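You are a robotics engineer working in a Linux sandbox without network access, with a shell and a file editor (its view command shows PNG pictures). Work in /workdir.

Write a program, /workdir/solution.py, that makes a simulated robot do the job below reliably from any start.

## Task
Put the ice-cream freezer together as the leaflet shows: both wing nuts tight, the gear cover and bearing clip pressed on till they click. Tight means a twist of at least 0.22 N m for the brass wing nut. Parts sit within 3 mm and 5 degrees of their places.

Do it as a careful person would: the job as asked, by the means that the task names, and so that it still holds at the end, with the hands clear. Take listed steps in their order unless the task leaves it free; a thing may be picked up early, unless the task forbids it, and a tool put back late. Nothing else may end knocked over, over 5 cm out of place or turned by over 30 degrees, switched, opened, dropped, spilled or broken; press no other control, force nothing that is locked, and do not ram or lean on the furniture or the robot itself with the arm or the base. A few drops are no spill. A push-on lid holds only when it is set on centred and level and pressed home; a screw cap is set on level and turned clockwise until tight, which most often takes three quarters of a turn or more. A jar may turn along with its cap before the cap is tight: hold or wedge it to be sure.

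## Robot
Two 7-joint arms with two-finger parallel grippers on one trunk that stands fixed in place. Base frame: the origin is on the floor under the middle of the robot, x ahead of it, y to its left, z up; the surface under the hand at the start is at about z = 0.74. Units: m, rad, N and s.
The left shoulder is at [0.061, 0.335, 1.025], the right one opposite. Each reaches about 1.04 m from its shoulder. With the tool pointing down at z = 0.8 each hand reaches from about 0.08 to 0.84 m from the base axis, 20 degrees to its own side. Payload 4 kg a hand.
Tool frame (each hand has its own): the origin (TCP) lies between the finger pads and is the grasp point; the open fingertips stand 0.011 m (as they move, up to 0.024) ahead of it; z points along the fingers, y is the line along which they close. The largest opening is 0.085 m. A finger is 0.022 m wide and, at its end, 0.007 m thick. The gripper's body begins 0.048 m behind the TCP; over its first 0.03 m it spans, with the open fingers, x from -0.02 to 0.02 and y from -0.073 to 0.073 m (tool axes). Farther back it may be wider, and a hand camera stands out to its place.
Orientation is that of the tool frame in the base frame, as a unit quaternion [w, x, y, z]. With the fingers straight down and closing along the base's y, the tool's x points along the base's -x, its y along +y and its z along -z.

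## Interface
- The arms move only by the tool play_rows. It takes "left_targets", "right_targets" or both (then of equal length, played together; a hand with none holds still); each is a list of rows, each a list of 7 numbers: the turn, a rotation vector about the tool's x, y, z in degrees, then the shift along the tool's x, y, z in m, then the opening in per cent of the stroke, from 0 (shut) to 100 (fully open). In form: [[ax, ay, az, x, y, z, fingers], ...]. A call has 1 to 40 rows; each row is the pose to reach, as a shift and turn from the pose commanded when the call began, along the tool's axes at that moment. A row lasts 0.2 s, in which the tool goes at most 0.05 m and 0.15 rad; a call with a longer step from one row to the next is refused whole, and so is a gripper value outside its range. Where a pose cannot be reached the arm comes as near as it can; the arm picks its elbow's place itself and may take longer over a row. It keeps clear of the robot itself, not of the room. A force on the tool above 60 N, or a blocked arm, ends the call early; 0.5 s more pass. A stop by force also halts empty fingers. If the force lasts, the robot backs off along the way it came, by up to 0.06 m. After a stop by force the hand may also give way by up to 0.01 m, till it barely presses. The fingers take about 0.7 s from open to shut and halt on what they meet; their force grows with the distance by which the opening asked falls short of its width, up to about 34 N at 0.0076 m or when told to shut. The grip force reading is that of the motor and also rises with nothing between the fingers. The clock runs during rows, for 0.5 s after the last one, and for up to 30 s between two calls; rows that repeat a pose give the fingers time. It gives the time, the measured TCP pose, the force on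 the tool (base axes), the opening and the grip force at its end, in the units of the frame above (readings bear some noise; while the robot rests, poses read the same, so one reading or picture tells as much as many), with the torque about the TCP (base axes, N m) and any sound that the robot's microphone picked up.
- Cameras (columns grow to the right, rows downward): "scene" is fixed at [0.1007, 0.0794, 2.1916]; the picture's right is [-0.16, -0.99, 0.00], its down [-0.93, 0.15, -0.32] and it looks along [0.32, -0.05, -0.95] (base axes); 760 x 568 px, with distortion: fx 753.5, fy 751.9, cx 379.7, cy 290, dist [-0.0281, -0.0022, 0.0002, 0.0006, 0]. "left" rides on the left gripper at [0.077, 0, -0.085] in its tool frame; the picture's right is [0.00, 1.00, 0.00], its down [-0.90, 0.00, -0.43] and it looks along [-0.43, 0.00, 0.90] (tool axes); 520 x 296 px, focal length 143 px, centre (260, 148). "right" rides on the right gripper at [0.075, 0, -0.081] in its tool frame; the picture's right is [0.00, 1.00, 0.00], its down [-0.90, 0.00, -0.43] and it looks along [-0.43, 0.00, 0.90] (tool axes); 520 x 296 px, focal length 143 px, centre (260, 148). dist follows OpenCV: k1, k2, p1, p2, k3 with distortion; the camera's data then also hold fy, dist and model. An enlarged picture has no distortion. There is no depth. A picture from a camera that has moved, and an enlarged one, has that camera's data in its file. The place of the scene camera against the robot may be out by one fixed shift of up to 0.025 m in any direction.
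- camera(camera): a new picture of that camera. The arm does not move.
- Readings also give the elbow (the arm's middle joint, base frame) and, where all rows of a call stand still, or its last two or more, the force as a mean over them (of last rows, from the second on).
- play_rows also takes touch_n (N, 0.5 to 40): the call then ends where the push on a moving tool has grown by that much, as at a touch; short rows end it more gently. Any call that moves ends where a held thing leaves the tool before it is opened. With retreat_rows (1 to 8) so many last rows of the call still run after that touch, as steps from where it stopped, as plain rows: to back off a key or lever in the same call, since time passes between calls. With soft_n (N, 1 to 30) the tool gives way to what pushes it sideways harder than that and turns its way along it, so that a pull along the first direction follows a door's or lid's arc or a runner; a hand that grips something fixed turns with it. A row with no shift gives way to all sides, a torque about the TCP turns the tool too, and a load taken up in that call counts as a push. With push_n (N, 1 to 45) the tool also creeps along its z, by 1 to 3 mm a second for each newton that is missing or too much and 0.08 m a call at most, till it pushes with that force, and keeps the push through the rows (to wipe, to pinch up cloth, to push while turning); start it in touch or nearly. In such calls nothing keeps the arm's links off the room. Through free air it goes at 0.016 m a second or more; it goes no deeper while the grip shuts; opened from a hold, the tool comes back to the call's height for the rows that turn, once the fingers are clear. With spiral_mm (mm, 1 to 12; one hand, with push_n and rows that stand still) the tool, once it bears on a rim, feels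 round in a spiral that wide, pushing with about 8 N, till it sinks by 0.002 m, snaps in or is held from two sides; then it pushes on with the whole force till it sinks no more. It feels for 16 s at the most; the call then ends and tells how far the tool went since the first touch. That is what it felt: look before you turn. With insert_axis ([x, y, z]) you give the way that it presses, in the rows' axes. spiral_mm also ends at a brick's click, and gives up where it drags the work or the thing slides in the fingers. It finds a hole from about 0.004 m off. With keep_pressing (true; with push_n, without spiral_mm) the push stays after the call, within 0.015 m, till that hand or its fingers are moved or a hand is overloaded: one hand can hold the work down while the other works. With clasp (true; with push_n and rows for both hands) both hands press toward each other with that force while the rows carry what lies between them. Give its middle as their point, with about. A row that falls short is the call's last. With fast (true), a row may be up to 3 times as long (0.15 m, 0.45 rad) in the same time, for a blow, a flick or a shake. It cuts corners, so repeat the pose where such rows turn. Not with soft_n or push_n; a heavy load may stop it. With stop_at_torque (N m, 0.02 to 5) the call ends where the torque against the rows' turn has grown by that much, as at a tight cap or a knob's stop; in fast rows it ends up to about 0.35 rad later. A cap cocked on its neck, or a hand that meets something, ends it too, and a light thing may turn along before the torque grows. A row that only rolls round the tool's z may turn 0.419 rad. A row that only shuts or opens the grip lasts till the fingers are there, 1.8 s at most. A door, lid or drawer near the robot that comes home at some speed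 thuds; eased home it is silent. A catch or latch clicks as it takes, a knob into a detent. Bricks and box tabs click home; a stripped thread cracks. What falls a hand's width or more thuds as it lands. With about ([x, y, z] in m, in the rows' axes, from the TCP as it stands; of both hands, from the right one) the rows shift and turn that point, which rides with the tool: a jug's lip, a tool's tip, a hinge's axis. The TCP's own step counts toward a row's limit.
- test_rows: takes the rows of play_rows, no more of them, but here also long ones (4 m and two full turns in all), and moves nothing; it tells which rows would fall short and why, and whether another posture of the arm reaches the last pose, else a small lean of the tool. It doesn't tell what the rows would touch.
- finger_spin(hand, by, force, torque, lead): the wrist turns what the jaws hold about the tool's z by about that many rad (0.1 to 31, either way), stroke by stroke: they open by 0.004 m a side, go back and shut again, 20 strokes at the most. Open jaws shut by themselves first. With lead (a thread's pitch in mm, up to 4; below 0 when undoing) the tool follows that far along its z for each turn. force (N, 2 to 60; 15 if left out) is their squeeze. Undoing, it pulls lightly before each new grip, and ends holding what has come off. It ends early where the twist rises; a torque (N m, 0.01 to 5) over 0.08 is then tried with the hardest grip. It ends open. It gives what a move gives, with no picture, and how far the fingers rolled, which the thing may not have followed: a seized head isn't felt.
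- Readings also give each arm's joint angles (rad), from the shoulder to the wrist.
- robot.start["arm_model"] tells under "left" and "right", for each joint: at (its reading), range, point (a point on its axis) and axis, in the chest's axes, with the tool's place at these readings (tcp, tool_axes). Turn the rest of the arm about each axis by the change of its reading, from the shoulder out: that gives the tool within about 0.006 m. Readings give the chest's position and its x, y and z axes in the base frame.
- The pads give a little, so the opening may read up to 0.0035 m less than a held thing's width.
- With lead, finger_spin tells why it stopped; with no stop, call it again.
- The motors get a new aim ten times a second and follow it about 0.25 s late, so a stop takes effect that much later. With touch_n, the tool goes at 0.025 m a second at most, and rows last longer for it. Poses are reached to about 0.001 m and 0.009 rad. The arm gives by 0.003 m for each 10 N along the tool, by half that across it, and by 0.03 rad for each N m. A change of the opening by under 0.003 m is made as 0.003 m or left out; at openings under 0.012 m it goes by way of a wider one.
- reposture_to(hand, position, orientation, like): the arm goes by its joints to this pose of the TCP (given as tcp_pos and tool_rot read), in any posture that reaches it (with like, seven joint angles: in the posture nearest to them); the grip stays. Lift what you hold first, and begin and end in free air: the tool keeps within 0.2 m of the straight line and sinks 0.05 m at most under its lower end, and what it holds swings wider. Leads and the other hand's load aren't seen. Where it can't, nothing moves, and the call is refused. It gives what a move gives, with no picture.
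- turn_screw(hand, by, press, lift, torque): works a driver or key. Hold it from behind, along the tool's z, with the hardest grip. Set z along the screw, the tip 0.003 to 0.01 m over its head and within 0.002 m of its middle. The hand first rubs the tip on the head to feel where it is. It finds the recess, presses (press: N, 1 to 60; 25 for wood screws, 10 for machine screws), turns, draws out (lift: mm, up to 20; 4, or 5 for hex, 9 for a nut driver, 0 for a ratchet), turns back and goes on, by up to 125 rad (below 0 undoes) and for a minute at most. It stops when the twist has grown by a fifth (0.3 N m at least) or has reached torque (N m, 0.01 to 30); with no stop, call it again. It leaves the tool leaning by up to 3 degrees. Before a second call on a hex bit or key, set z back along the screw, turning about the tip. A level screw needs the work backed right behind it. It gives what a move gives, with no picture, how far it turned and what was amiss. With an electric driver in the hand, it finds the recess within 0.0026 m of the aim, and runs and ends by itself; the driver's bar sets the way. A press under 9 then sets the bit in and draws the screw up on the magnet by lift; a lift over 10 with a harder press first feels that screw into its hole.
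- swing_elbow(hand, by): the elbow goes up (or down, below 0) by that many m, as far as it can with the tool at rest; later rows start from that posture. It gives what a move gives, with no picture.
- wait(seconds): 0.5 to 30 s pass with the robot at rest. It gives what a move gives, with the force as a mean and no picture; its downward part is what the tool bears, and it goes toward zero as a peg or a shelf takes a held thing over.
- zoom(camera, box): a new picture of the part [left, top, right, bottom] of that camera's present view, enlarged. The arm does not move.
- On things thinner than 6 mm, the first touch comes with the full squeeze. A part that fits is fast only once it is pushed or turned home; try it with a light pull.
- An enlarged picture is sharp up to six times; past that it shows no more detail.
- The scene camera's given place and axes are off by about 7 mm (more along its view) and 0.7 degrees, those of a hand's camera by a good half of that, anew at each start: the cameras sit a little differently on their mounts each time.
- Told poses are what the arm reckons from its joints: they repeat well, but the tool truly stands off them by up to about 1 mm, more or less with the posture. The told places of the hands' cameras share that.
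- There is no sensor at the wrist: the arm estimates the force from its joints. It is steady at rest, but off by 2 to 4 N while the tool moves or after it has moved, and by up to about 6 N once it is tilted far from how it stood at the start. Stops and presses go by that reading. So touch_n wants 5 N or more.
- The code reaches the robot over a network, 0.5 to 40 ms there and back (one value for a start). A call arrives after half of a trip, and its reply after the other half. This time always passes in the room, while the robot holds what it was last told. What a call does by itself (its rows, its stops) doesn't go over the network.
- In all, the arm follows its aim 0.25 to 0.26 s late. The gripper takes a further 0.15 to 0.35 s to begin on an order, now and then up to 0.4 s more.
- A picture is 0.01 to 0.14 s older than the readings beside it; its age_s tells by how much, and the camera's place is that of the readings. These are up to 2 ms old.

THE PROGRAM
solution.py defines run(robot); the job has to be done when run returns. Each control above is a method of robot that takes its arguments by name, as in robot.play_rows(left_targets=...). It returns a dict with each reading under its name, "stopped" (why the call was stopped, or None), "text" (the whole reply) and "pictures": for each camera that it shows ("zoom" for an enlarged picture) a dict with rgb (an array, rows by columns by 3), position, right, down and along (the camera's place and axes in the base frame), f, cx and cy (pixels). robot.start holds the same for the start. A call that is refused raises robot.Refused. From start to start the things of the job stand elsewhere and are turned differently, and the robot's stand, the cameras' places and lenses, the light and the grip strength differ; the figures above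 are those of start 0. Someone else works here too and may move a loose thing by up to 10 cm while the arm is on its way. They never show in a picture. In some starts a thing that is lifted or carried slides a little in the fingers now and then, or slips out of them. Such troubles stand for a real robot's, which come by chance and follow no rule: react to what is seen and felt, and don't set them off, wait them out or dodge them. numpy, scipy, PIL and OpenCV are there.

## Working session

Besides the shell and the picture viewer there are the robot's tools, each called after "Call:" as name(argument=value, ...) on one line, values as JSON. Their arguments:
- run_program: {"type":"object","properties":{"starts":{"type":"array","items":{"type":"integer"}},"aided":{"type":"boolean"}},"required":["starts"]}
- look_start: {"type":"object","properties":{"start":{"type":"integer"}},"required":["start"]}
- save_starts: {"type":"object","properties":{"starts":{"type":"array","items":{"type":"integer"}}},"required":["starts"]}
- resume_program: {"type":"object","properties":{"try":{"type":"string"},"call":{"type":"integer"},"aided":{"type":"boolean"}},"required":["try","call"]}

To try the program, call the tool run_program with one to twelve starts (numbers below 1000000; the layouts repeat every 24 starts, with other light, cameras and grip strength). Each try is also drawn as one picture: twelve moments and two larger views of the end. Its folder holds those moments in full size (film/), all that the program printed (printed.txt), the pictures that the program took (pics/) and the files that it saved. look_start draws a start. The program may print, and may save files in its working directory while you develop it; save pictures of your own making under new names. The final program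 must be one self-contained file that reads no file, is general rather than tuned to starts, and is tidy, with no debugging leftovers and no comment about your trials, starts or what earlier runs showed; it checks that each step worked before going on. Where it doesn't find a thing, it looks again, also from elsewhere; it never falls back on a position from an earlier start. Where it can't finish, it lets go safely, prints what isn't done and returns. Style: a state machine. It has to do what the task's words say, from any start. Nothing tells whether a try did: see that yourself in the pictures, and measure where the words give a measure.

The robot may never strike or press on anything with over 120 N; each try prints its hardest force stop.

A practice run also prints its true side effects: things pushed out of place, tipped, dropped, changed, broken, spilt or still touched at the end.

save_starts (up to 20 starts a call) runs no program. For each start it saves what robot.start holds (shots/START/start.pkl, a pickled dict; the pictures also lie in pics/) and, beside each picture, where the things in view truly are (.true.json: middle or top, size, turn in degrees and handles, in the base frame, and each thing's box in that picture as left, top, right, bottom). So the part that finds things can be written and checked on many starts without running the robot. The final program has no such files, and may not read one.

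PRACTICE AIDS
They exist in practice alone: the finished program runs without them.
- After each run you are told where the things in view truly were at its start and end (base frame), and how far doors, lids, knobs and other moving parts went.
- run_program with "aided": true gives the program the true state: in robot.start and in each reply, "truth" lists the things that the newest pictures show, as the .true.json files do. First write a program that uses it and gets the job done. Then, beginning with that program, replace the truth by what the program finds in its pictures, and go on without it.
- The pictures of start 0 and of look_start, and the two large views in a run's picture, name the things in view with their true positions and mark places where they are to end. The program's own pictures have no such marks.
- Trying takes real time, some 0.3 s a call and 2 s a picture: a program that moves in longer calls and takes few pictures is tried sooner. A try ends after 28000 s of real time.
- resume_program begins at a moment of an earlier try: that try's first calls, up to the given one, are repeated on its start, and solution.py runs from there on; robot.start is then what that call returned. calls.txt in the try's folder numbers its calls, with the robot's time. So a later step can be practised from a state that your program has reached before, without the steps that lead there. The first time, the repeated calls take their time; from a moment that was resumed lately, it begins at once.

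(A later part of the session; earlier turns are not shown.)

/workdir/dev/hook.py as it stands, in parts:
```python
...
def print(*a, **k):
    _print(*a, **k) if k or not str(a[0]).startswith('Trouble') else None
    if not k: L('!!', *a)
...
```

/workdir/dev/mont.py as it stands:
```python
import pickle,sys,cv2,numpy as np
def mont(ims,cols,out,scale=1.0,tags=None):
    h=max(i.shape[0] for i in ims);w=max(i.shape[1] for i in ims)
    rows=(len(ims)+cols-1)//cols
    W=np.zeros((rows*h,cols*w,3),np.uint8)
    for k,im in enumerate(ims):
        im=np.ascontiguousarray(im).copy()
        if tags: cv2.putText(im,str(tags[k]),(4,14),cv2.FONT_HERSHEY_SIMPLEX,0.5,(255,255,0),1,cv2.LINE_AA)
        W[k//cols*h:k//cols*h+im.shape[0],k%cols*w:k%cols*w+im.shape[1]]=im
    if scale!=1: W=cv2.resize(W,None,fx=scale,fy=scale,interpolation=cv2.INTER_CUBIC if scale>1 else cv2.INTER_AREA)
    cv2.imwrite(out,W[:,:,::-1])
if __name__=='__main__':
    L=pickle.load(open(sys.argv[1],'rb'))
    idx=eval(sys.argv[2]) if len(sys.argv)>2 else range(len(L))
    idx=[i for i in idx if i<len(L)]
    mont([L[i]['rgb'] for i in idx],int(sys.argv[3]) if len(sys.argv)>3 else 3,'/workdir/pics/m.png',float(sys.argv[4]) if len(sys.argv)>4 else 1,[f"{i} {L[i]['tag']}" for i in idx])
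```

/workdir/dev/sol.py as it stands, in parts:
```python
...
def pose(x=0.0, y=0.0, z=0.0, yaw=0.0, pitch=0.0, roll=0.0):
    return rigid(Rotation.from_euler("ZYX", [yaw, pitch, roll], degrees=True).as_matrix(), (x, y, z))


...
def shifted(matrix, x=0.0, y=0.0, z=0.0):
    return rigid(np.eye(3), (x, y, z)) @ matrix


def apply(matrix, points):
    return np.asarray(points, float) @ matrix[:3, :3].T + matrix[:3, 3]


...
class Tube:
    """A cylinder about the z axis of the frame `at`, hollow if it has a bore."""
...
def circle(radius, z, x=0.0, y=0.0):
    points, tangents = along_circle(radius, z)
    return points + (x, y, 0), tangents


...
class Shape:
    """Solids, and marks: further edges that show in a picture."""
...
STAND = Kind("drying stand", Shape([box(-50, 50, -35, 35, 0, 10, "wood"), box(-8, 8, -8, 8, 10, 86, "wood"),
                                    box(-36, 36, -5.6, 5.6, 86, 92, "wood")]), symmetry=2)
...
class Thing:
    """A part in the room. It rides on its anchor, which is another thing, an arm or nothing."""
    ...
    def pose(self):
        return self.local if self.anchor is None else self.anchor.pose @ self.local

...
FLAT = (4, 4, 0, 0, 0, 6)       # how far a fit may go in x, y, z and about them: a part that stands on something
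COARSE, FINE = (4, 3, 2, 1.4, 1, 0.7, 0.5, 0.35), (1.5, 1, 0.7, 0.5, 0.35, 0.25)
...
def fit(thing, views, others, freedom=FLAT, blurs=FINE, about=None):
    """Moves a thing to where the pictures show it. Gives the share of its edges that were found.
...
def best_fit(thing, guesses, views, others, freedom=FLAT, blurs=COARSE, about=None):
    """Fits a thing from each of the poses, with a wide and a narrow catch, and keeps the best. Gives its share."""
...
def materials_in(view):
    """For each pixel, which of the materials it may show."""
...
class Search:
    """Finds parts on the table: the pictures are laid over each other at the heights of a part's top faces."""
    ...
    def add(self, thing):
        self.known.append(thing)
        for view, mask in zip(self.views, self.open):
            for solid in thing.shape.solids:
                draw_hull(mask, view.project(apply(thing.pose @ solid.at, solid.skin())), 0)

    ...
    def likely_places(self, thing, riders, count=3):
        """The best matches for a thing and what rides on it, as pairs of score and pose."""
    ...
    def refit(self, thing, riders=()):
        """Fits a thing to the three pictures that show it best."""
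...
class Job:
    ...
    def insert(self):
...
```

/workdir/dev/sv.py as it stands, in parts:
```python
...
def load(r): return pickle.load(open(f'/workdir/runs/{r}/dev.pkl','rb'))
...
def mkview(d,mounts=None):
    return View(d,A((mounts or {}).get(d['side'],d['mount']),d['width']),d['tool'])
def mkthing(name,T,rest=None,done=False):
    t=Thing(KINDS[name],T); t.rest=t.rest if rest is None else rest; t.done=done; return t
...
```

View /workdir/pics/m.png

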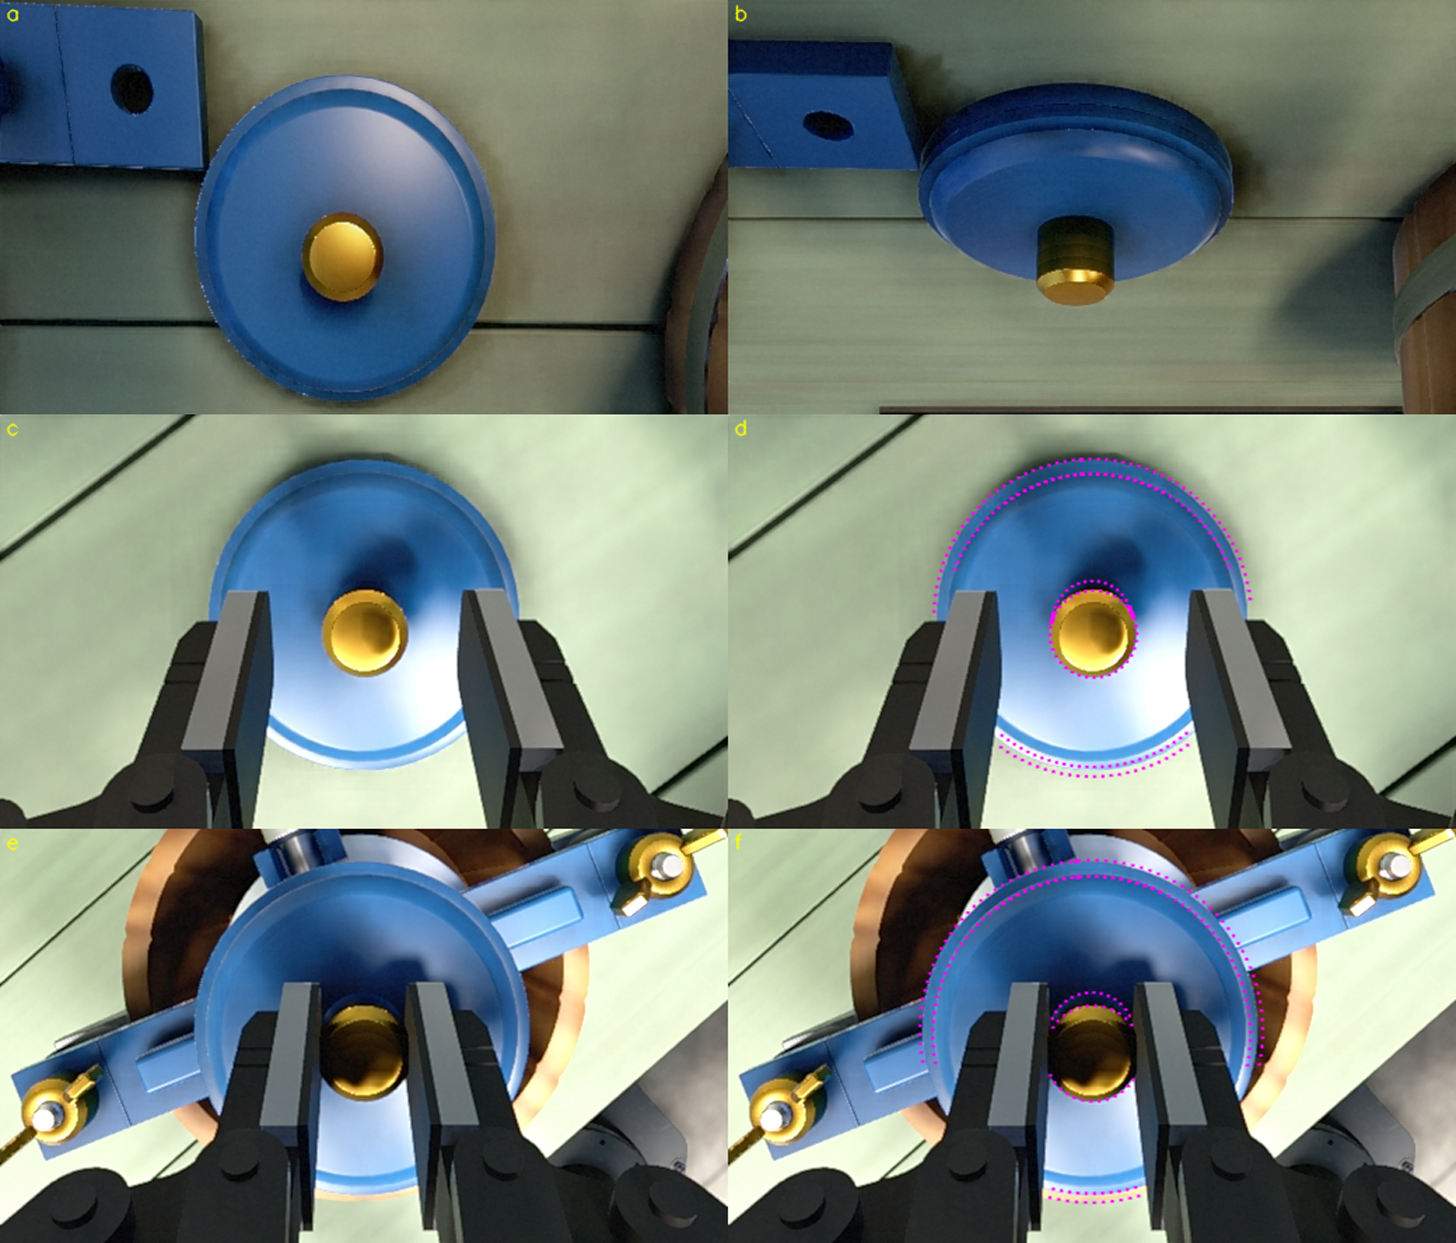

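```bash
cd /workdir && cat > dev/paramfit.py <<'EOF'
import sys; sys.path.insert(0,'/workdir/dev')
from sv import *
import sol
def cases(kind,runs,states,most=14):
    out=[]
    for r in runs:
        D=load(r); seen=set()
        for F in D['fits']:
            if F['kind']==kind and F['state'] in states and F['share']>.4 and abs(F['after'][2,3]-740)<1 and tuple(F['views']) not in seen:
                seen.add(tuple(F['views'])); out.append((F,[mkview(D['views'][k],F['mounts']) for k in F['views']]))
    return out[::max(1,len(out)//most)]
def score(make,p,C,blur=0.35):
    sh=make(p); tot=[]
    for F,V in C:
        t=mkthing(F['kind'],F['after'],F['rest']); t.shape=sh
        tot.append(fit(t,V,(),FLAT,(0.6,blur)))
    return np.mean(tot)
def opt(make,p,C,steps=(1,.5,.25)):
    best=score(make,p,C); print('start',round(best,3))
    for s in steps:
        for it in range(2):
            for k in p:
                for d in (s,-s):
                    while True:
                        q=dict(p); q[k]+=d; v=score(make,q,C)
                        if v>best+1e-4: best,p=v,q
                        else: break
        print(round(best,3),p,flush=True)
    return p
if __name__=='__main__':
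    C=cases('gear cover',['014_start48','014_start57'],('approach','grasp')); print(len(C))
    mk=lambda p: Shape([Tube(p['r1'],0,p['z1']),Tube(p['r2'],p['z1'],p['z2'],drawn=False),Tube(p['rk'],p['k0'],p['k1'])],[circle(p['r3'],p['z3']),circle(p['r2'],p['z2']),circle(p['rt'],p['kt'])])
    opt(mk,dict(r1=36,z1=8,r2=34.5,z2=11,r3=32.5,z3=13.5,rk=9,k0=16,k1=26.5,rt=7,kt=28.5),C)
EOF
time python3 dev/paramfit.py; python3 - <<'EOF'
import json,glob
for f in sorted(glob.glob('/workdir/shots/0/pics/*scene*.true.json')):
    d=json.load(open(f)); L=d if isinstance(d,list) else d.get('things',d)
    for t in L:
        if 'cover' in t['name'] or 'clip' in t['name'] or 'scraper' in t['name']: print(t)
EOF
```

```text
8
start 0.596
0.714 {'r1': 37, 'z1': 7, 'r2': 33.5, 'z2': 10, 'r3': 33.5, 'z3': 13.5, 'rk': 9, 'k0': 16, 'k1': 26.5, 'rt': 7, 'kt': 29.5}
0.755 {'r1': 36.5, 'z1': 8.5, 'r2': 33.5, 'z2': 10.5, 'r3': 33.5, 'z3': 10.5, 'rk': 9, 'k0': 16.0, 'k1': 27.0, 'rt': 7, 'kt': 30.0}
0.757 {'r1': 36.5, 'z1': 8.5, 'r2': 33.5, 'z2': 10.5, 'r3': 33.5, 'z3': 10.5, 'rk': 8.75, 'k0': 16.0, 'k1': 27.25, 'rt': 7, 'kt': 30.0}
{'name': 'white scraper', 'centre': [0.656, 0.346, 0.804], 'size': [0.027, 0.014, 0.092], 'yaw': -103.0, 'tilt': 4, 'foot_top_z': [0.757, 0.851], 'box': [187, 250, 209, 272]}
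{'name': 'white scraper', 'centre': [0.672, 0.412, 0.804], 'size': [0.027, 0.014, 0.092], 'yaw': 77.0, 'tilt': 4, 'foot_top_z': [0.757, 0.851], 'box': [148, 248, 171, 269]}
{'name': 'blue gear cover', 'centre': [0.66, -0.134, 0.754], 'size': [0.073, 0.073, 0.029], 'yaw': -77.0, 'tilt': 0, 'foot_top_z': [0.74, 0.769], 'box': [420, 218, 455, 253]}
{'name': 'black bearing clip', 'centre': [0.538, -0.358, 0.75], 'size': [0.032, 0.018, 0.02], 'yaw': 62.0, 'tilt': 0, 'foot_top_z': [0.74, 0.76], 'box': [563, 268, 568, 280]}
real	0m7.324s
user	0m7.323s
sys	0m0.200s
```

```bash
cd /workdir && cat > dev/checktest.py <<'EOF'
import sys; sys.path.insert(0,'/workdir/dev')
from sv import *
for r in sys.argv[1:]:
    D=load(r)
    for i,F in enumerate(D['fits']):
        if F['state']!='check' or F['kind']=='tub': continue
        V=[mkview(D['views'][k],F['mounts']) for k in F['views']]; O=[mkthing(*o) for o in F['others']]; row=[]
        for dz in (-9,-4,0,4,9):
            t=mkthing(F['kind'],F['before'],F['rest']); g=[shifted(F['before'],z=dz)]
            if F['kind']=='gear frame': g.append(g[0]@pose(z=2.7,roll=-10))
            s=best_fit(t,g,V,O,(2,2,0,25*(F['kind']=='crank'),0,4),COARSE[2:]); row.append(s)
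            if dz==0: off=norm((t.pose-F['before'])[:2,3])
        print(r[-2:],i,f"{F['kind']:15s}",' '.join(f'{s:.2f}' for s in row),f'off {off:.1f}', '<<<' if max(row)>row[2]+.03 or row[2]<.45 else '')
EOF
python3 dev/checktest.py 014_start{48,49,51,52,57,64}
```

```text
48 45 cream cylinder  0.53 0.55 0.81 0.58 0.48 off 0.6 
48 53 dasher          0.65 0.70 0.76 0.71 0.62 off 1.2 
48 61 scraper         0.68 0.70 0.78 0.69 0.62 off 0.7 
48 69 scraper         0.67 0.75 0.79 0.75 0.67 off 0.7 
48 77 lid             0.41 0.56 0.83 0.57 0.47 off 0.4 
48 85 spacer          0.52 0.70 0.83 0.68 0.53 off 0.5 
48 93 spacer          0.44 0.59 0.83 0.67 0.47 off 0.8 
48 101 gear frame      0.52 0.62 0.68 0.53 0.46 off 3.4 
48 129 wing nut        0.65 0.70 0.83 0.65 0.57 off 0.9 
48 156 wing nut        0.66 0.75 0.84 0.66 0.62 off 0.9 
48 164 crown gear      0.76 0.62 0.80 0.71 0.60 off 0.4 
48 173 crank           0.63 0.65 0.65 0.65 0.66 off 0.6 
49 25 cream cylinder  0.46 0.53 0.64 0.51 0.42 off 0.6 
49 33 dasher          0.51 0.56 0.66 0.59 0.50 off 0.5 
49 41 scraper         0.64 0.67 0.74 0.66 0.57 off 0.6 
49 49 scraper         0.57 0.63 0.73 0.68 0.61 off 0.3 
49 57 lid             0.30 0.41 0.80 0.53 0.38 off 0.3 
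49 65 spacer          0.46 0.60 0.83 0.63 0.44 off 0.3 
49 73 spacer          0.47 0.63 0.82 0.65 0.46 off 0.2 
49 81 gear frame      0.52 0.61 0.68 0.58 0.52 off 1.4 
49 110 wing nut        0.65 0.70 0.83 0.62 0.53 off 1.4 
49 164 wing nut        0.54 0.55 0.55 0.54 0.56 off 2.4 
51 25 cream cylinder  0.51 0.59 0.80 0.59 0.48 off 0.6 
51 33 dasher          0.63 0.66 0.75 0.70 0.64 off 0.6 
51 41 scraper         0.64 0.66 0.78 0.75 0.66 off 1.4 
51 49 scraper         0.69 0.73 0.78 0.72 0.62 off 0.6 
51 87 lid             0.41 0.53 0.81 0.53 0.41 off 0.7 
51 95 spacer          0.40 0.57 0.81 0.68 0.44 off 0.6 
51 103 spacer          0.44 0.60 0.84 0.67 0.48 off 0.6 
51 111 gear frame      0.53 0.55 0.66 0.57 0.48 off 0.8 
51 139 wing nut        0.63 0.71 0.82 0.66 0.56 off 2.2 
51 169 wing nut        0.43 0.45 0.44 0.47 0.46 off 3.5 <<<
52 25 cream cylinder  0.59 0.64 0.81 0.65 0.55 off 0.7 
52 49 cream cylinder  0.49 0.54 0.73 0.57 0.46 off 0.2 
52 57 dasher          0.65 0.68 0.76 0.68 0.61 off 1.0 
52 82 scraper         0.72 0.76 0.79 0.72 0.63 off 0.9 
57 23 cream cylinder  0.49 0.48 0.77 0.53 0.48 off 0.5 
57 31 dasher          0.66 0.71 0.76 0.72 0.66 off 0.6 
57 53 scraper         0.50 0.59 0.64 0.59 0.50 off 0.3 
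57 61 scraper         0.58 0.64 0.65 0.66 0.62 off 0.2 
57 69 lid             0.39 0.44 0.79 0.52 0.37 off 0.6 
57 77 spacer          0.24 0.26 0.26 0.24 0.24 off 3.2 <<<
57 102 spacer          0.52 0.76 0.78 0.70 0.54 off 0.5 
57 110 gear frame      0.51 0.61 0.71 0.60 0.51 off 0.7 
57 137 wing nut        0.70 0.75 0.85 0.74 0.60 off 1.9 
57 164 wing nut        0.66 0.72 0.82 0.73 0.61 off 0.3 
57 172 crown gear      0.72 0.64 0.81 0.71 0.61 off 1.0 
57 180 crank           0.71 0.72 0.72 0.68 0.67 off 0.4 
64 28 cream cylinder  0.54 0.60 0.82 0.61 0.51 off 0.5 
64 52 dasher          0.63 0.67 0.76 0.69 0.59 off 0.6 
64 60 scraper         0.68 0.72 0.82 0.75 0.68 off 0.9 
64 68 scraper         0.73 0.75 0.82 0.74 0.67 off 0.7 
```

```bash
cd /workdir && python3 - <<'EOF'
import sys; sys.path.insert(0,'/workdir/dev')
from sv import *
for r in ['014_start%d'%s for s in (48,49,51,52,57,64)]:
    D=load(r); out=[]
    for i,F in enumerate(D['fits']):
        if F['state']=='survey' and F['kind']=='scraper':
            tr=[t for t in D['views'][F['views'][0]]['truth'] if 'scraper' in t['name']] if F['views'] else []
            d=min([norm(np.array(t['centre'])*1000-apply(F['before'],(6,0,-46))) for t in tr]+[99])
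            out.append(f"{i}:{'Y' if d<8 else 'n'}{F['share']:.2f}")
    print(r,' '.join(out))
EOF
python3 dev/lg.py 014_start52 195 205 'FIT|LOC' 150 | head -5
```

```text
014_start48 3:Y0.73 4:Y0.70 25:Y0.71 26:Y0.68
014_start49 3:Y0.73 4:Y0.70
014_start51 3:Y0.76 4:Y0.77
014_start52 3:Y0.74 4:Y0.72 29:Y0.71 30:Y0.77 63:n0.33 64:Y0.73 85:n0.28 86:n0.21 99:n0.25 100:n0.36 113:n0.32 114:n0.21 127:n0.25 128:n0.21 141:n0.27 142:n0.35 155:n0.33 156:n0.24
014_start57 34:Y0.54 35:Y0.54
014_start64 3:Y0.69 4:Y0.74 32:Y0.68 33:Y0.70 71:n0.29 72:n0.23 85:n0.34 86:n0.30 99:n0.24 100:n0.32 113:n0.28 114:n0.23 127:n0.40 128:n0.30 141:n0.25 142:n0.32
203 FIT#61 tub [67, 74] share 0.73 d(0.3 0.3 0 0 0 0.1) (595.2 63.2 740.0 -91.1) TRUE (595 63 740) yaw -91 tilt 0
203 LOCATE True
203 FIT#62 drying stand [64, 65] share 0.70 d(0 0 0 0) (671.7 433.4 740.0 69.0) 
203 FIT#63 scraper [64, 65] share 0.33 d(-5.4 -3.2 0 0 0 15.9) (683.9 456.2 850.8 84.9 3.8 1.1) TRUE (661 404 850) yaw -111 tilt 4
203 FIT#64 scraper [65, 64, 66] share 0.73 d(-0.1 -0.1 0 0 0 1.5) (660.5 404.6 850.4 -109.6 4.0 0.1) TRUE (661 404 850) yaw -111 tilt 4
```

```bash
cd /workdir && python3 dev/lg.py 014_start57 20 45 'FIT|LOC' 150 | head -8;  python3 dev/lg.py 014_start57 104 140 'FIT|LOC' 150 | head -6; python3 dev/sv.py 014_start57 "[0,1,2]" 014_start52 "[63,64,65]" -3x1.05
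```

```text
35 LOCATE True
35 FIT#0 tub [13, 6] share 0.60 d(0 0 0 0) (629.9 -69.8 740.0 83.0) TRUE (629 -69 740) yaw -97 tilt 0
35 LOCATE True
35 FIT#1 cream cylinder [4, 3, 5] share 0.67 d(0 0 0 0) (858.5 296.3 740.0 0) TRUE (859 298 740) yaw -61 tilt 0
35 LOCATE False
35 FIT#2 drying stand [] share 0.00 d(0 0 0 0) (0 0 740.0 0) 
35 LOCATE True
35 FIT#3 dasher [6, 5, 13] share 0.56 d(0 0 0 0) (624.2 124.7 740.0 157.6) TRUE (623 126 740) yaw 158 tilt 0
104 FIT#31 dasher [36, 37] share 0.77 d(-0.4 -0.8 0.1 -0.1 0.2 0) (630.3 -70.5 756.1 83.1 0.2 -0.1) TRUE (630 -70 756) yaw 83 tilt 0
135 FIT#32 tub [42, 50, 49] share 0.69 d(-0.1 -0.3 0 0) (628.9 -69.3 740.0 -96.8) TRUE (629 -69 740) yaw -97 tilt 0
135 LOCATE True
135 FIT#33 drying stand [39, 40] share 0.61 d(0 0 0 0) (697.4 307.4 740.0 107.4) 
135 FIT#34 scraper [39, 40] share 0.54 d(-0.3 0.6 0 0 0 11.4) (687.6 336.5 850.4 118.8 3.9 0.8) TRUE (688 336 850) yaw 108 tilt 4
135 FIT#35 scraper [40, 39, 49] share 0.54 d(-0.2 0.3 0 0 0 3.2) (706.9 278.2 850.4 -69.4 4.0 0.2) TRUE (707 278 850) yaw -72 tilt 4
```

View /workdir/pics/m.png

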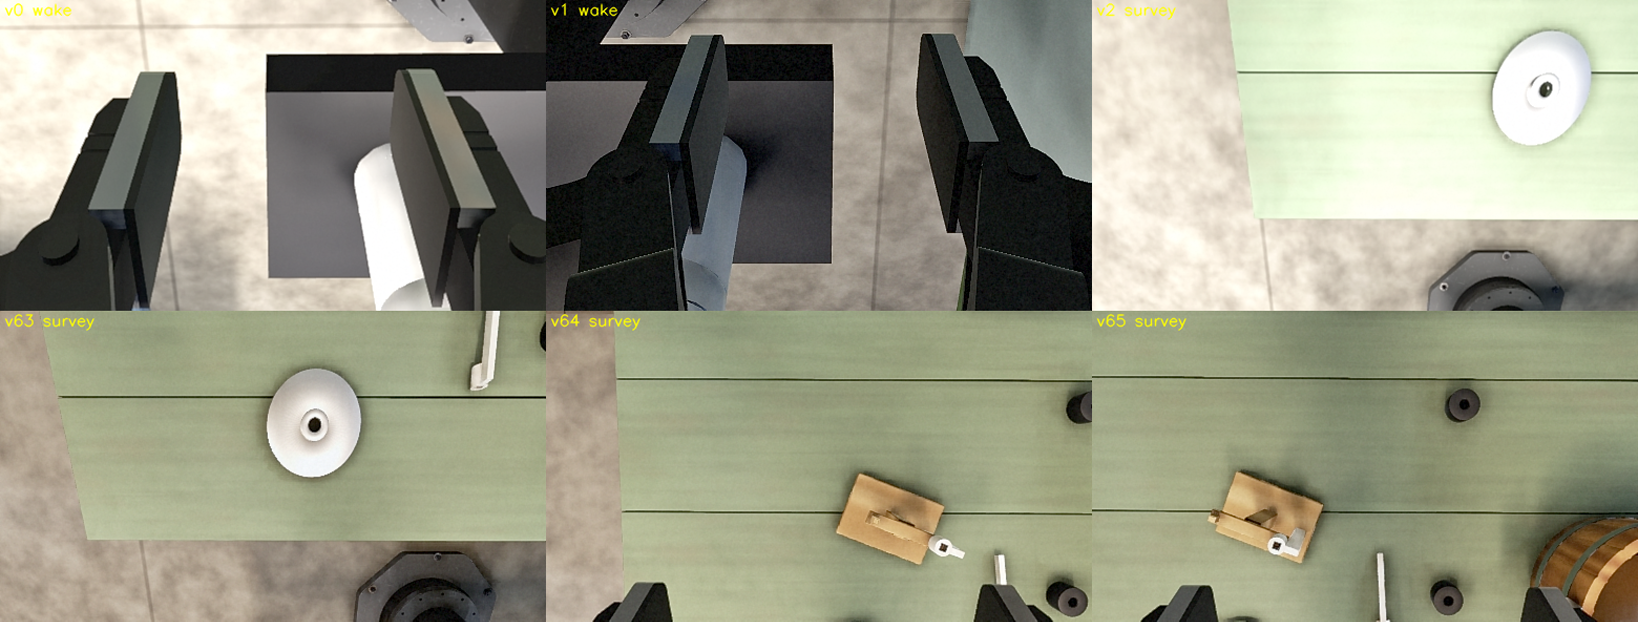

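```bash
cd /workdir && python3 - <<'EOF'
import sys; sys.path.insert(0,'/workdir/dev')
from sv import *
D=load('014_start57'); V=[mkview(D['views'][k]) for k in range(2,16)]
pal=np.array([(0,160,0),(200,200,200),(0,0,255),(200,120,40),(255,255,0),(255,0,0),(0,0,0)],np.uint8)
ims=[]
for k in (1,2,6):
    m=materials_in(V[k]); ims+= [V[k].rgb, pal[6-np.argmax(m[...,::-1],axis=2)]]
mont(ims,2,'/workdir/pics/m.png',1.0,list('abcdef'))
s=Search(V,[]); t=Thing(STAND,pose(z=740))
for sc,w in s.likely_places(t,()):
    t.pose=w; print(round(sc,2),np.round(w[:3,3]),round(s.refit(t),2))
EOF
```

```text
0.33 [696. -40. 740.] 0.33
0.33 [710. 304. 740.] 0.33
0.32 [706. -58. 740.] 0.29
```

View /workdir/pics/m.png

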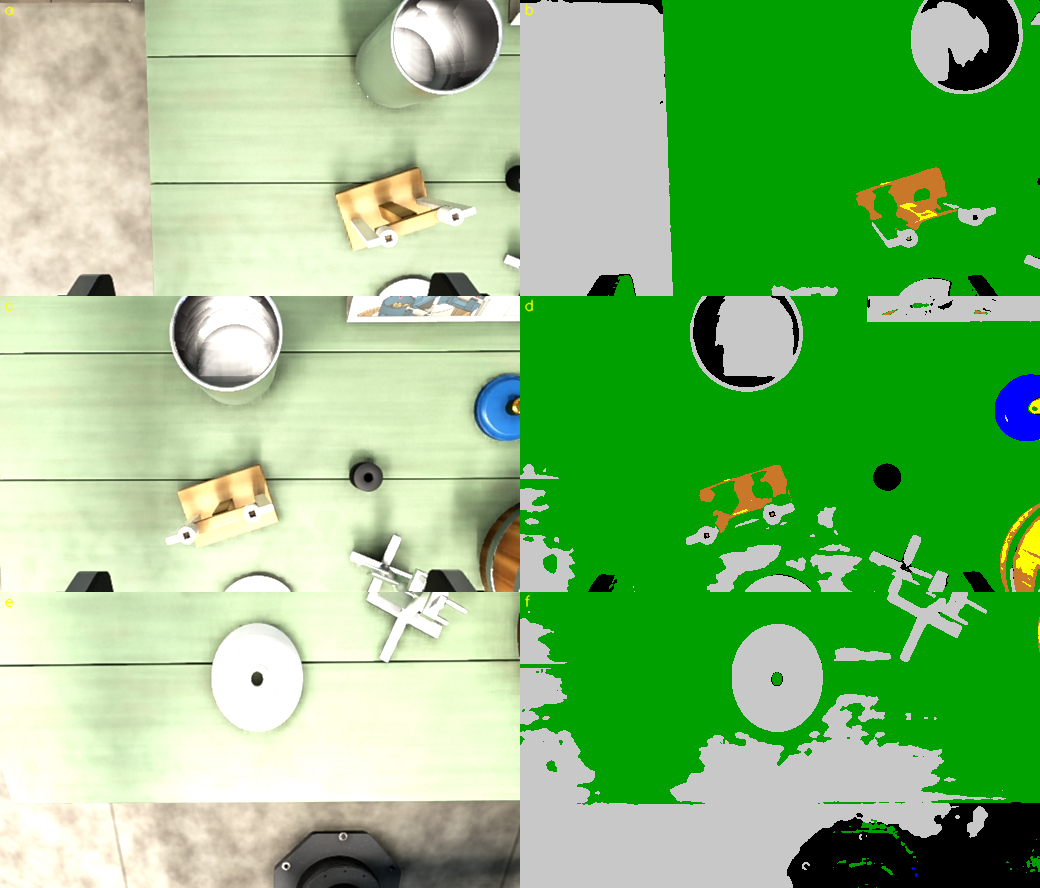

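```bash
cd /workdir && cat dev/dettest.py dev/surv.py dev/plantest.py dev/mkresume.py dev/smoke.py build.sh; cat dev/layouts.py
```

```text
from surv import *
import time
for s in eval(sys.argv[1]):
    V=views_of(s); T=true_things(s); t0=time.time(); S=Search(V,[]); o=f'{s}:'
    for k in (TUB,CAN,STAND,DASHER,FRAME,LID,CRANK,COVER,GEAR,SPACER,SPACER,CLIP,NUT,NUT):
        F=S.find(k); th=F[0][3]; t=min([t for t in T if t.kind is k],key=lambda t:norm(t.middle-th.middle))
        e=norm(t.pose[:2,3]-th.pose[:2,3]); a=wrap(yaw_of(t.pose)-yaw_of(th.pose),360/k.symmetry) if k.symmetry else 0
        other=[f for f in F[1:] if min(norm(f[3].middle-u.middle) for u in T if u.kind is k)>15]
        o+=f" {k.name.split()[-1][:3]} {F[0][1]*100:.0f}/{F[0][2]*100:.0f}"+(f"({other[0][1]*100:.0f}/{other[0][2]*100:.0f})" if other and other[0][0]>.1 else '')+(f' **{e:.0f}mm {a:.0f}d**' if e>4 or abs(a)>6 else '')
        S.add(th)
    print(o,f'{time.time()-t0:.0f}s',flush=True)
"""survey data with calibrated mounts and true things"""
import sys,pickle,os; sys.path.insert(0,'/workdir/dev')
from sv import *
from layouts import layout
import sol
NAMES = {'wooden freezer tub': TUB, 'cream cylinder': CAN, 'dasher': DASHER, 'white scraper': SCRAPER, 'cylinder lid': LID, 'blue gear frame': FRAME,
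         'black spacer': SPACER, 'brass crown gear': GEAR, 'freezer crank': CRANK, 'brass wing nut': NUT, 'blue gear cover': COVER, 'black bearing clip': CLIP}
def true_pose(t):
    k = NAMES[t['name']]; c = np.array(t['centre']) * 1000; z = t['foot_top_z'][0] * 1000; yaw = t['yaw']
    if k is FRAME: return pose(*c[:2], z, yaw=yaw) @ pose(y=-37)
    if k is SCRAPER: return pose(*c, yaw=yaw, pitch=t['tilt']) @ pose(-6.2, z=46)
    if k is CRANK: return pose(*c[:2], 740, yaw=yaw - 68.6) @ pose(-29.4, 26.7) @ k.rest
    return pose(*c[:2], z, yaw=yaw)
def true_things(s):
    T=[Thing(NAMES[t['name']],true_pose(t)) for t in layout(s) if t['name'] in NAMES]
    a,b=[t for t in T if t.kind is SCRAPER]
    return T+[Thing(STAND,pose(*(a.pose[:2,3]+b.pose[:2,3])/2,TABLE,yaw=yaw_of(a.pose)))]
STARTS=[24,26,31,32,33,38,39,40,41,44,46,47]
def views_of(s):
    D=load(f'009_start{s}'); f=f'/workdir/runs/009_start{s}/mounts.pkl'
    if not os.path.exists(f):
        M={}
        for d in (D['views'][0],D['views'][9]):
            best=None; v=mkview(d)
            for o in product((-6,0,6),repeat=3):
                v.arm.mount=rigid(d['told_mount'],CAMERA+o); sh=fit_mount(v.arm,[v],(2.5,1.5,1,.6,.4,.25))
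                if best is None or sh>best[0]: best=(sh,v.arm.mount)
            M[d['side']]=best[1]; print(s,d['side'],round(best[0],2),(best[1][:3,3]-CAMERA).round(1))
        pickle.dump(M,open(f,'wb'))
    M=pickle.load(open(f,'rb'))
    return [mkview(d,M) for i,d in enumerate(D['views']) if i not in (0,9)]
import sys,os,pickle,time; os.chdir('/tmp'); sys.path.insert(0,'/workdir/dev')
from surv import *
class R: Refused=Exception
for s in eval(sys.argv[1]):
    R.start=pickle.load(open(f'/workdir/shots/{s}/start.pkl','rb')); job=Job(R); job.things=true_things(s); stand=job.find(STAND)
    for t,at in zip(job.loose(SCRAPER),ON_STAND): t.anchor=stand; t.local=at
    tub=job.find(TUB); tub.done=True; tub.pose=pose(*tub.pose[:3,3],yaw=wrap(yaw_of(tub.pose)+45,180)-45)
    o=f'{s}:'; t0=time.time()
    while job.todo:
        try: job.choose()
        except Trouble as e:
            o+=f' **{job.part.kind.name}**'
            if job.part.kind is TUB: break
            p=job.loose(job.step.kind)[0]; p.pose=job.base.pose@job.todo[0][1][0]; p.done=True; job.todo.pop(0); continue
        p=job.part; lean=Rotation.from_matrix((job.plan.hold@DOWN)[:3,:3]).as_euler('ZYX',degrees=True)[1]
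        o+=f" {'>'*(job.place is None)}{p.kind.name.split()[-1][:3]}{job.plan.arm.side[0].upper()}{lean:.0f}"
        if p.kind is TUB: o+=str(np.round([*(job.plan.place-p.pose)[:2,3],wrap(yaw_of(job.plan.place)-yaw_of(p.pose))]))
        p.anchor=None; p.pose=job.plan.place
        if p.kind is CAN and job.place is not None: p.pose=pose(*p.pose[:3,3],yaw=yaw_of(tub.pose))
        if job.place is not None:
            if p.kind is NUT: p.pose=p.pose@pose(z=-7.7)
            p.pose=p.pose@job.step.rests[0]; p.done=True; job.todo.pop(0)
    print(o.replace('-0','0'),f'{time.time()-t0:.0f}s',flush=True)
"""mkresume.py RUN CALL -> dev/resume.py : restores the job's state as it was at that call (must be at a `choose`)"""
import sys,pickle,numpy as np
r,c=sys.argv[1],int(sys.argv[2]); D=pickle.load(open(f'/workdir/runs/{r}/dev.pkl','rb'))
told={v['side']:v['told_mount'].tolist() for v in D['views']}; told={**{k:v['told_mount'].tolist() for v in pickle.load(open(f'/workdir/runs/{sys.argv[3]}/dev.pkl','rb'))['views'] for k in [v['side']]},**told} if len(sys.argv)>3 else told
if 'snaps' in D:
    S=[s for s in D['snaps'] if s['call']<=c][-1]; things=S['things']; mounts=S['mounts']; assert S['call']==c,[s['call'] for s in D['snaps']]
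    told=D['told']; print('todo',len(S['todo']))
else:
    F=[f for f in D['fits'] if D['views'][f['views'][-1]]['call']<=c][-1]; mounts=F['mounts']
    things=[(*t,None) for t in F['others']+[(F['kind'],F['after'],F['rest'],True)]]
open('/workdir/dev/resume.py','w').write(f'''
R_TOLD={told}; R_MOUNTS={ {k:v.tolist() for k,v in mounts.items()} }
R_THINGS={[(t[0],t[1].tolist(),t[2].tolist(),bool(t[3]),t[4]) for t in things]}
KINDS={{k.name:k for k in list(globals().values()) if isinstance(k,Kind)}}
_init=Arm.__init__
def init(s,robot,side):
    robot.start.setdefault('pictures',{{}})[side]=dict(right=(1,0,0),down=(0,1,0),along=(0,0,1))
    if side+'_tool_rot' not in robot.start: robot.start.update({{k:v for k,v in robot.wait(seconds=0.5).items() if k!='pictures'}})
    _init(s,robot,side); s.told_mount=np.array(R_TOLD[side]); s.mount=np.array(R_MOUNTS[side]); s.opening=min(s.width,85)
Arm.__init__=init
def wake(s):
    for n,T,rest,done,a in R_THINGS:
        t=Thing(KINDS[n],np.array(T)); t.rest=np.array(rest); t.done=done; s.things.append(t)
    for t,(n,T,rest,done,a) in zip(s.things,R_THINGS):
        if a is not None: t.ride_on(s.things[a])
        elif done and t.kind is not TUB: t.ride_on(s.find(next(x.base for x in STEPS if x.kind is t.kind)))
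    s.todo=[(STEPS[a],STEPS[a].places[b]) for a,b in {S['todo']}]; s.calibrated=True; s.finger_views=dict.fromkeys(s.arms)
    return s.choose
Job.wake=wake
''')
"""kinematic stand-in robot, to catch programming errors before a real try"""
import sys,os,pickle,copy; os.chdir('/tmp'); sys.path.insert(0,'/workdir')
from solution import *
import solution
from layouts import layout
class Fake:
    class Refused(Exception): pass
    def __init__(s,k):
        s.start=pickle.load(open(f'/workdir/shots/{k}/start.pkl','rb')); s.start['truth']=layout(k); s.r=dict(s.start); s.r['time']=0; s.T={}; s.M={}
        for h in('left','right'):
            q=s.r[h+'_tool_rot']; s.T[h]=rigid(Rotation.from_quat(list(q[1:])+[q[0]]).as_matrix(),1000*np.array(s.r[h+'_tcp_pos'])); s.M[h]=s.T[h][:3,:3].T@picture_axes(s.start['pictures'][h])
    def play_rows(s,**k):
        h='left' if 'left_targets' in k else 'right'; rows=np.array(k[h+'_targets']); assert 1<=len(rows)<=40 and 0<=rows[:,6].min() and rows[:,6].max()<=100
        Ts=[np.eye(4)]+[twist(np.r_[r[3:6]*1000,r[:3]]) for r in rows]
        for a,b in zip(Ts,Ts[1:]): d=inv(a)@b; assert norm(d[:3,3])<=50 and norm(turn_of(d))<=8.59,(d[:3,3],turn_of(d))
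        s.T[h]=s.T[h]@Ts[-1]; q=Rotation.from_matrix(s.T[h][:3,:3]).as_quat(); s.r=dict(s.r); s.r['time']+=0.2*len(rows)+0.5
        s.r.update({h+'_tcp_pos':list(s.T[h][:3,3]/1000),h+'_tool_rot':[q[3],*q[:3]],h+'_grip_width':rows[-1,6]*0.00085}); return s.r
    def finger_spin(s,**k): return s.r
    def wait(s,**k): return s.r
    def camera(s,camera):
        R=s.T[camera][:3,:3]@s.M[camera]; p=dict(rgb=np.zeros((296,520,3),np.uint8),right=R[:,0],down=R[:,1],along=R[:,2],f=143.,cx=260.,cy=148.); return dict(pictures={camera:p})
    def zoom(s,camera,box):
        assert 0<=box[0]<box[2]<=520 and 0<=box[1]<box[3]<=296,box
        p=s.camera(camera)['pictures'][camera]; k=520/(box[2]-box[0]); p.update(f=143*k,cx=(260-box[0])*k,cy=(148-box[1])*k); return dict(pictures={'zoom':p})
run(Fake(int(sys.argv[1])))
#!/bin/bash
# build.sh [extra dev files...]  : no args = final program
cd /workdir; cat src/*.py > solution.py; cp solution.py dev/sol.py
for f in "$@"; do cat dev/$f.py >> solution.py; done
python -m pyflakes solution.py 2>/dev/null; python -c "import ast;ast.parse(open('/workdir/solution.py').read())"
import json,numpy as np
def layout(s):
    d={}
    for c in ['scene','left','right']:
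        for t in json.load(open(f'/workdir/shots/{s%24}/pics/000_{c}.true.json'))['things']:
            d[(t['name'],tuple(t['centre']))]=t
    return list(d.values())
```

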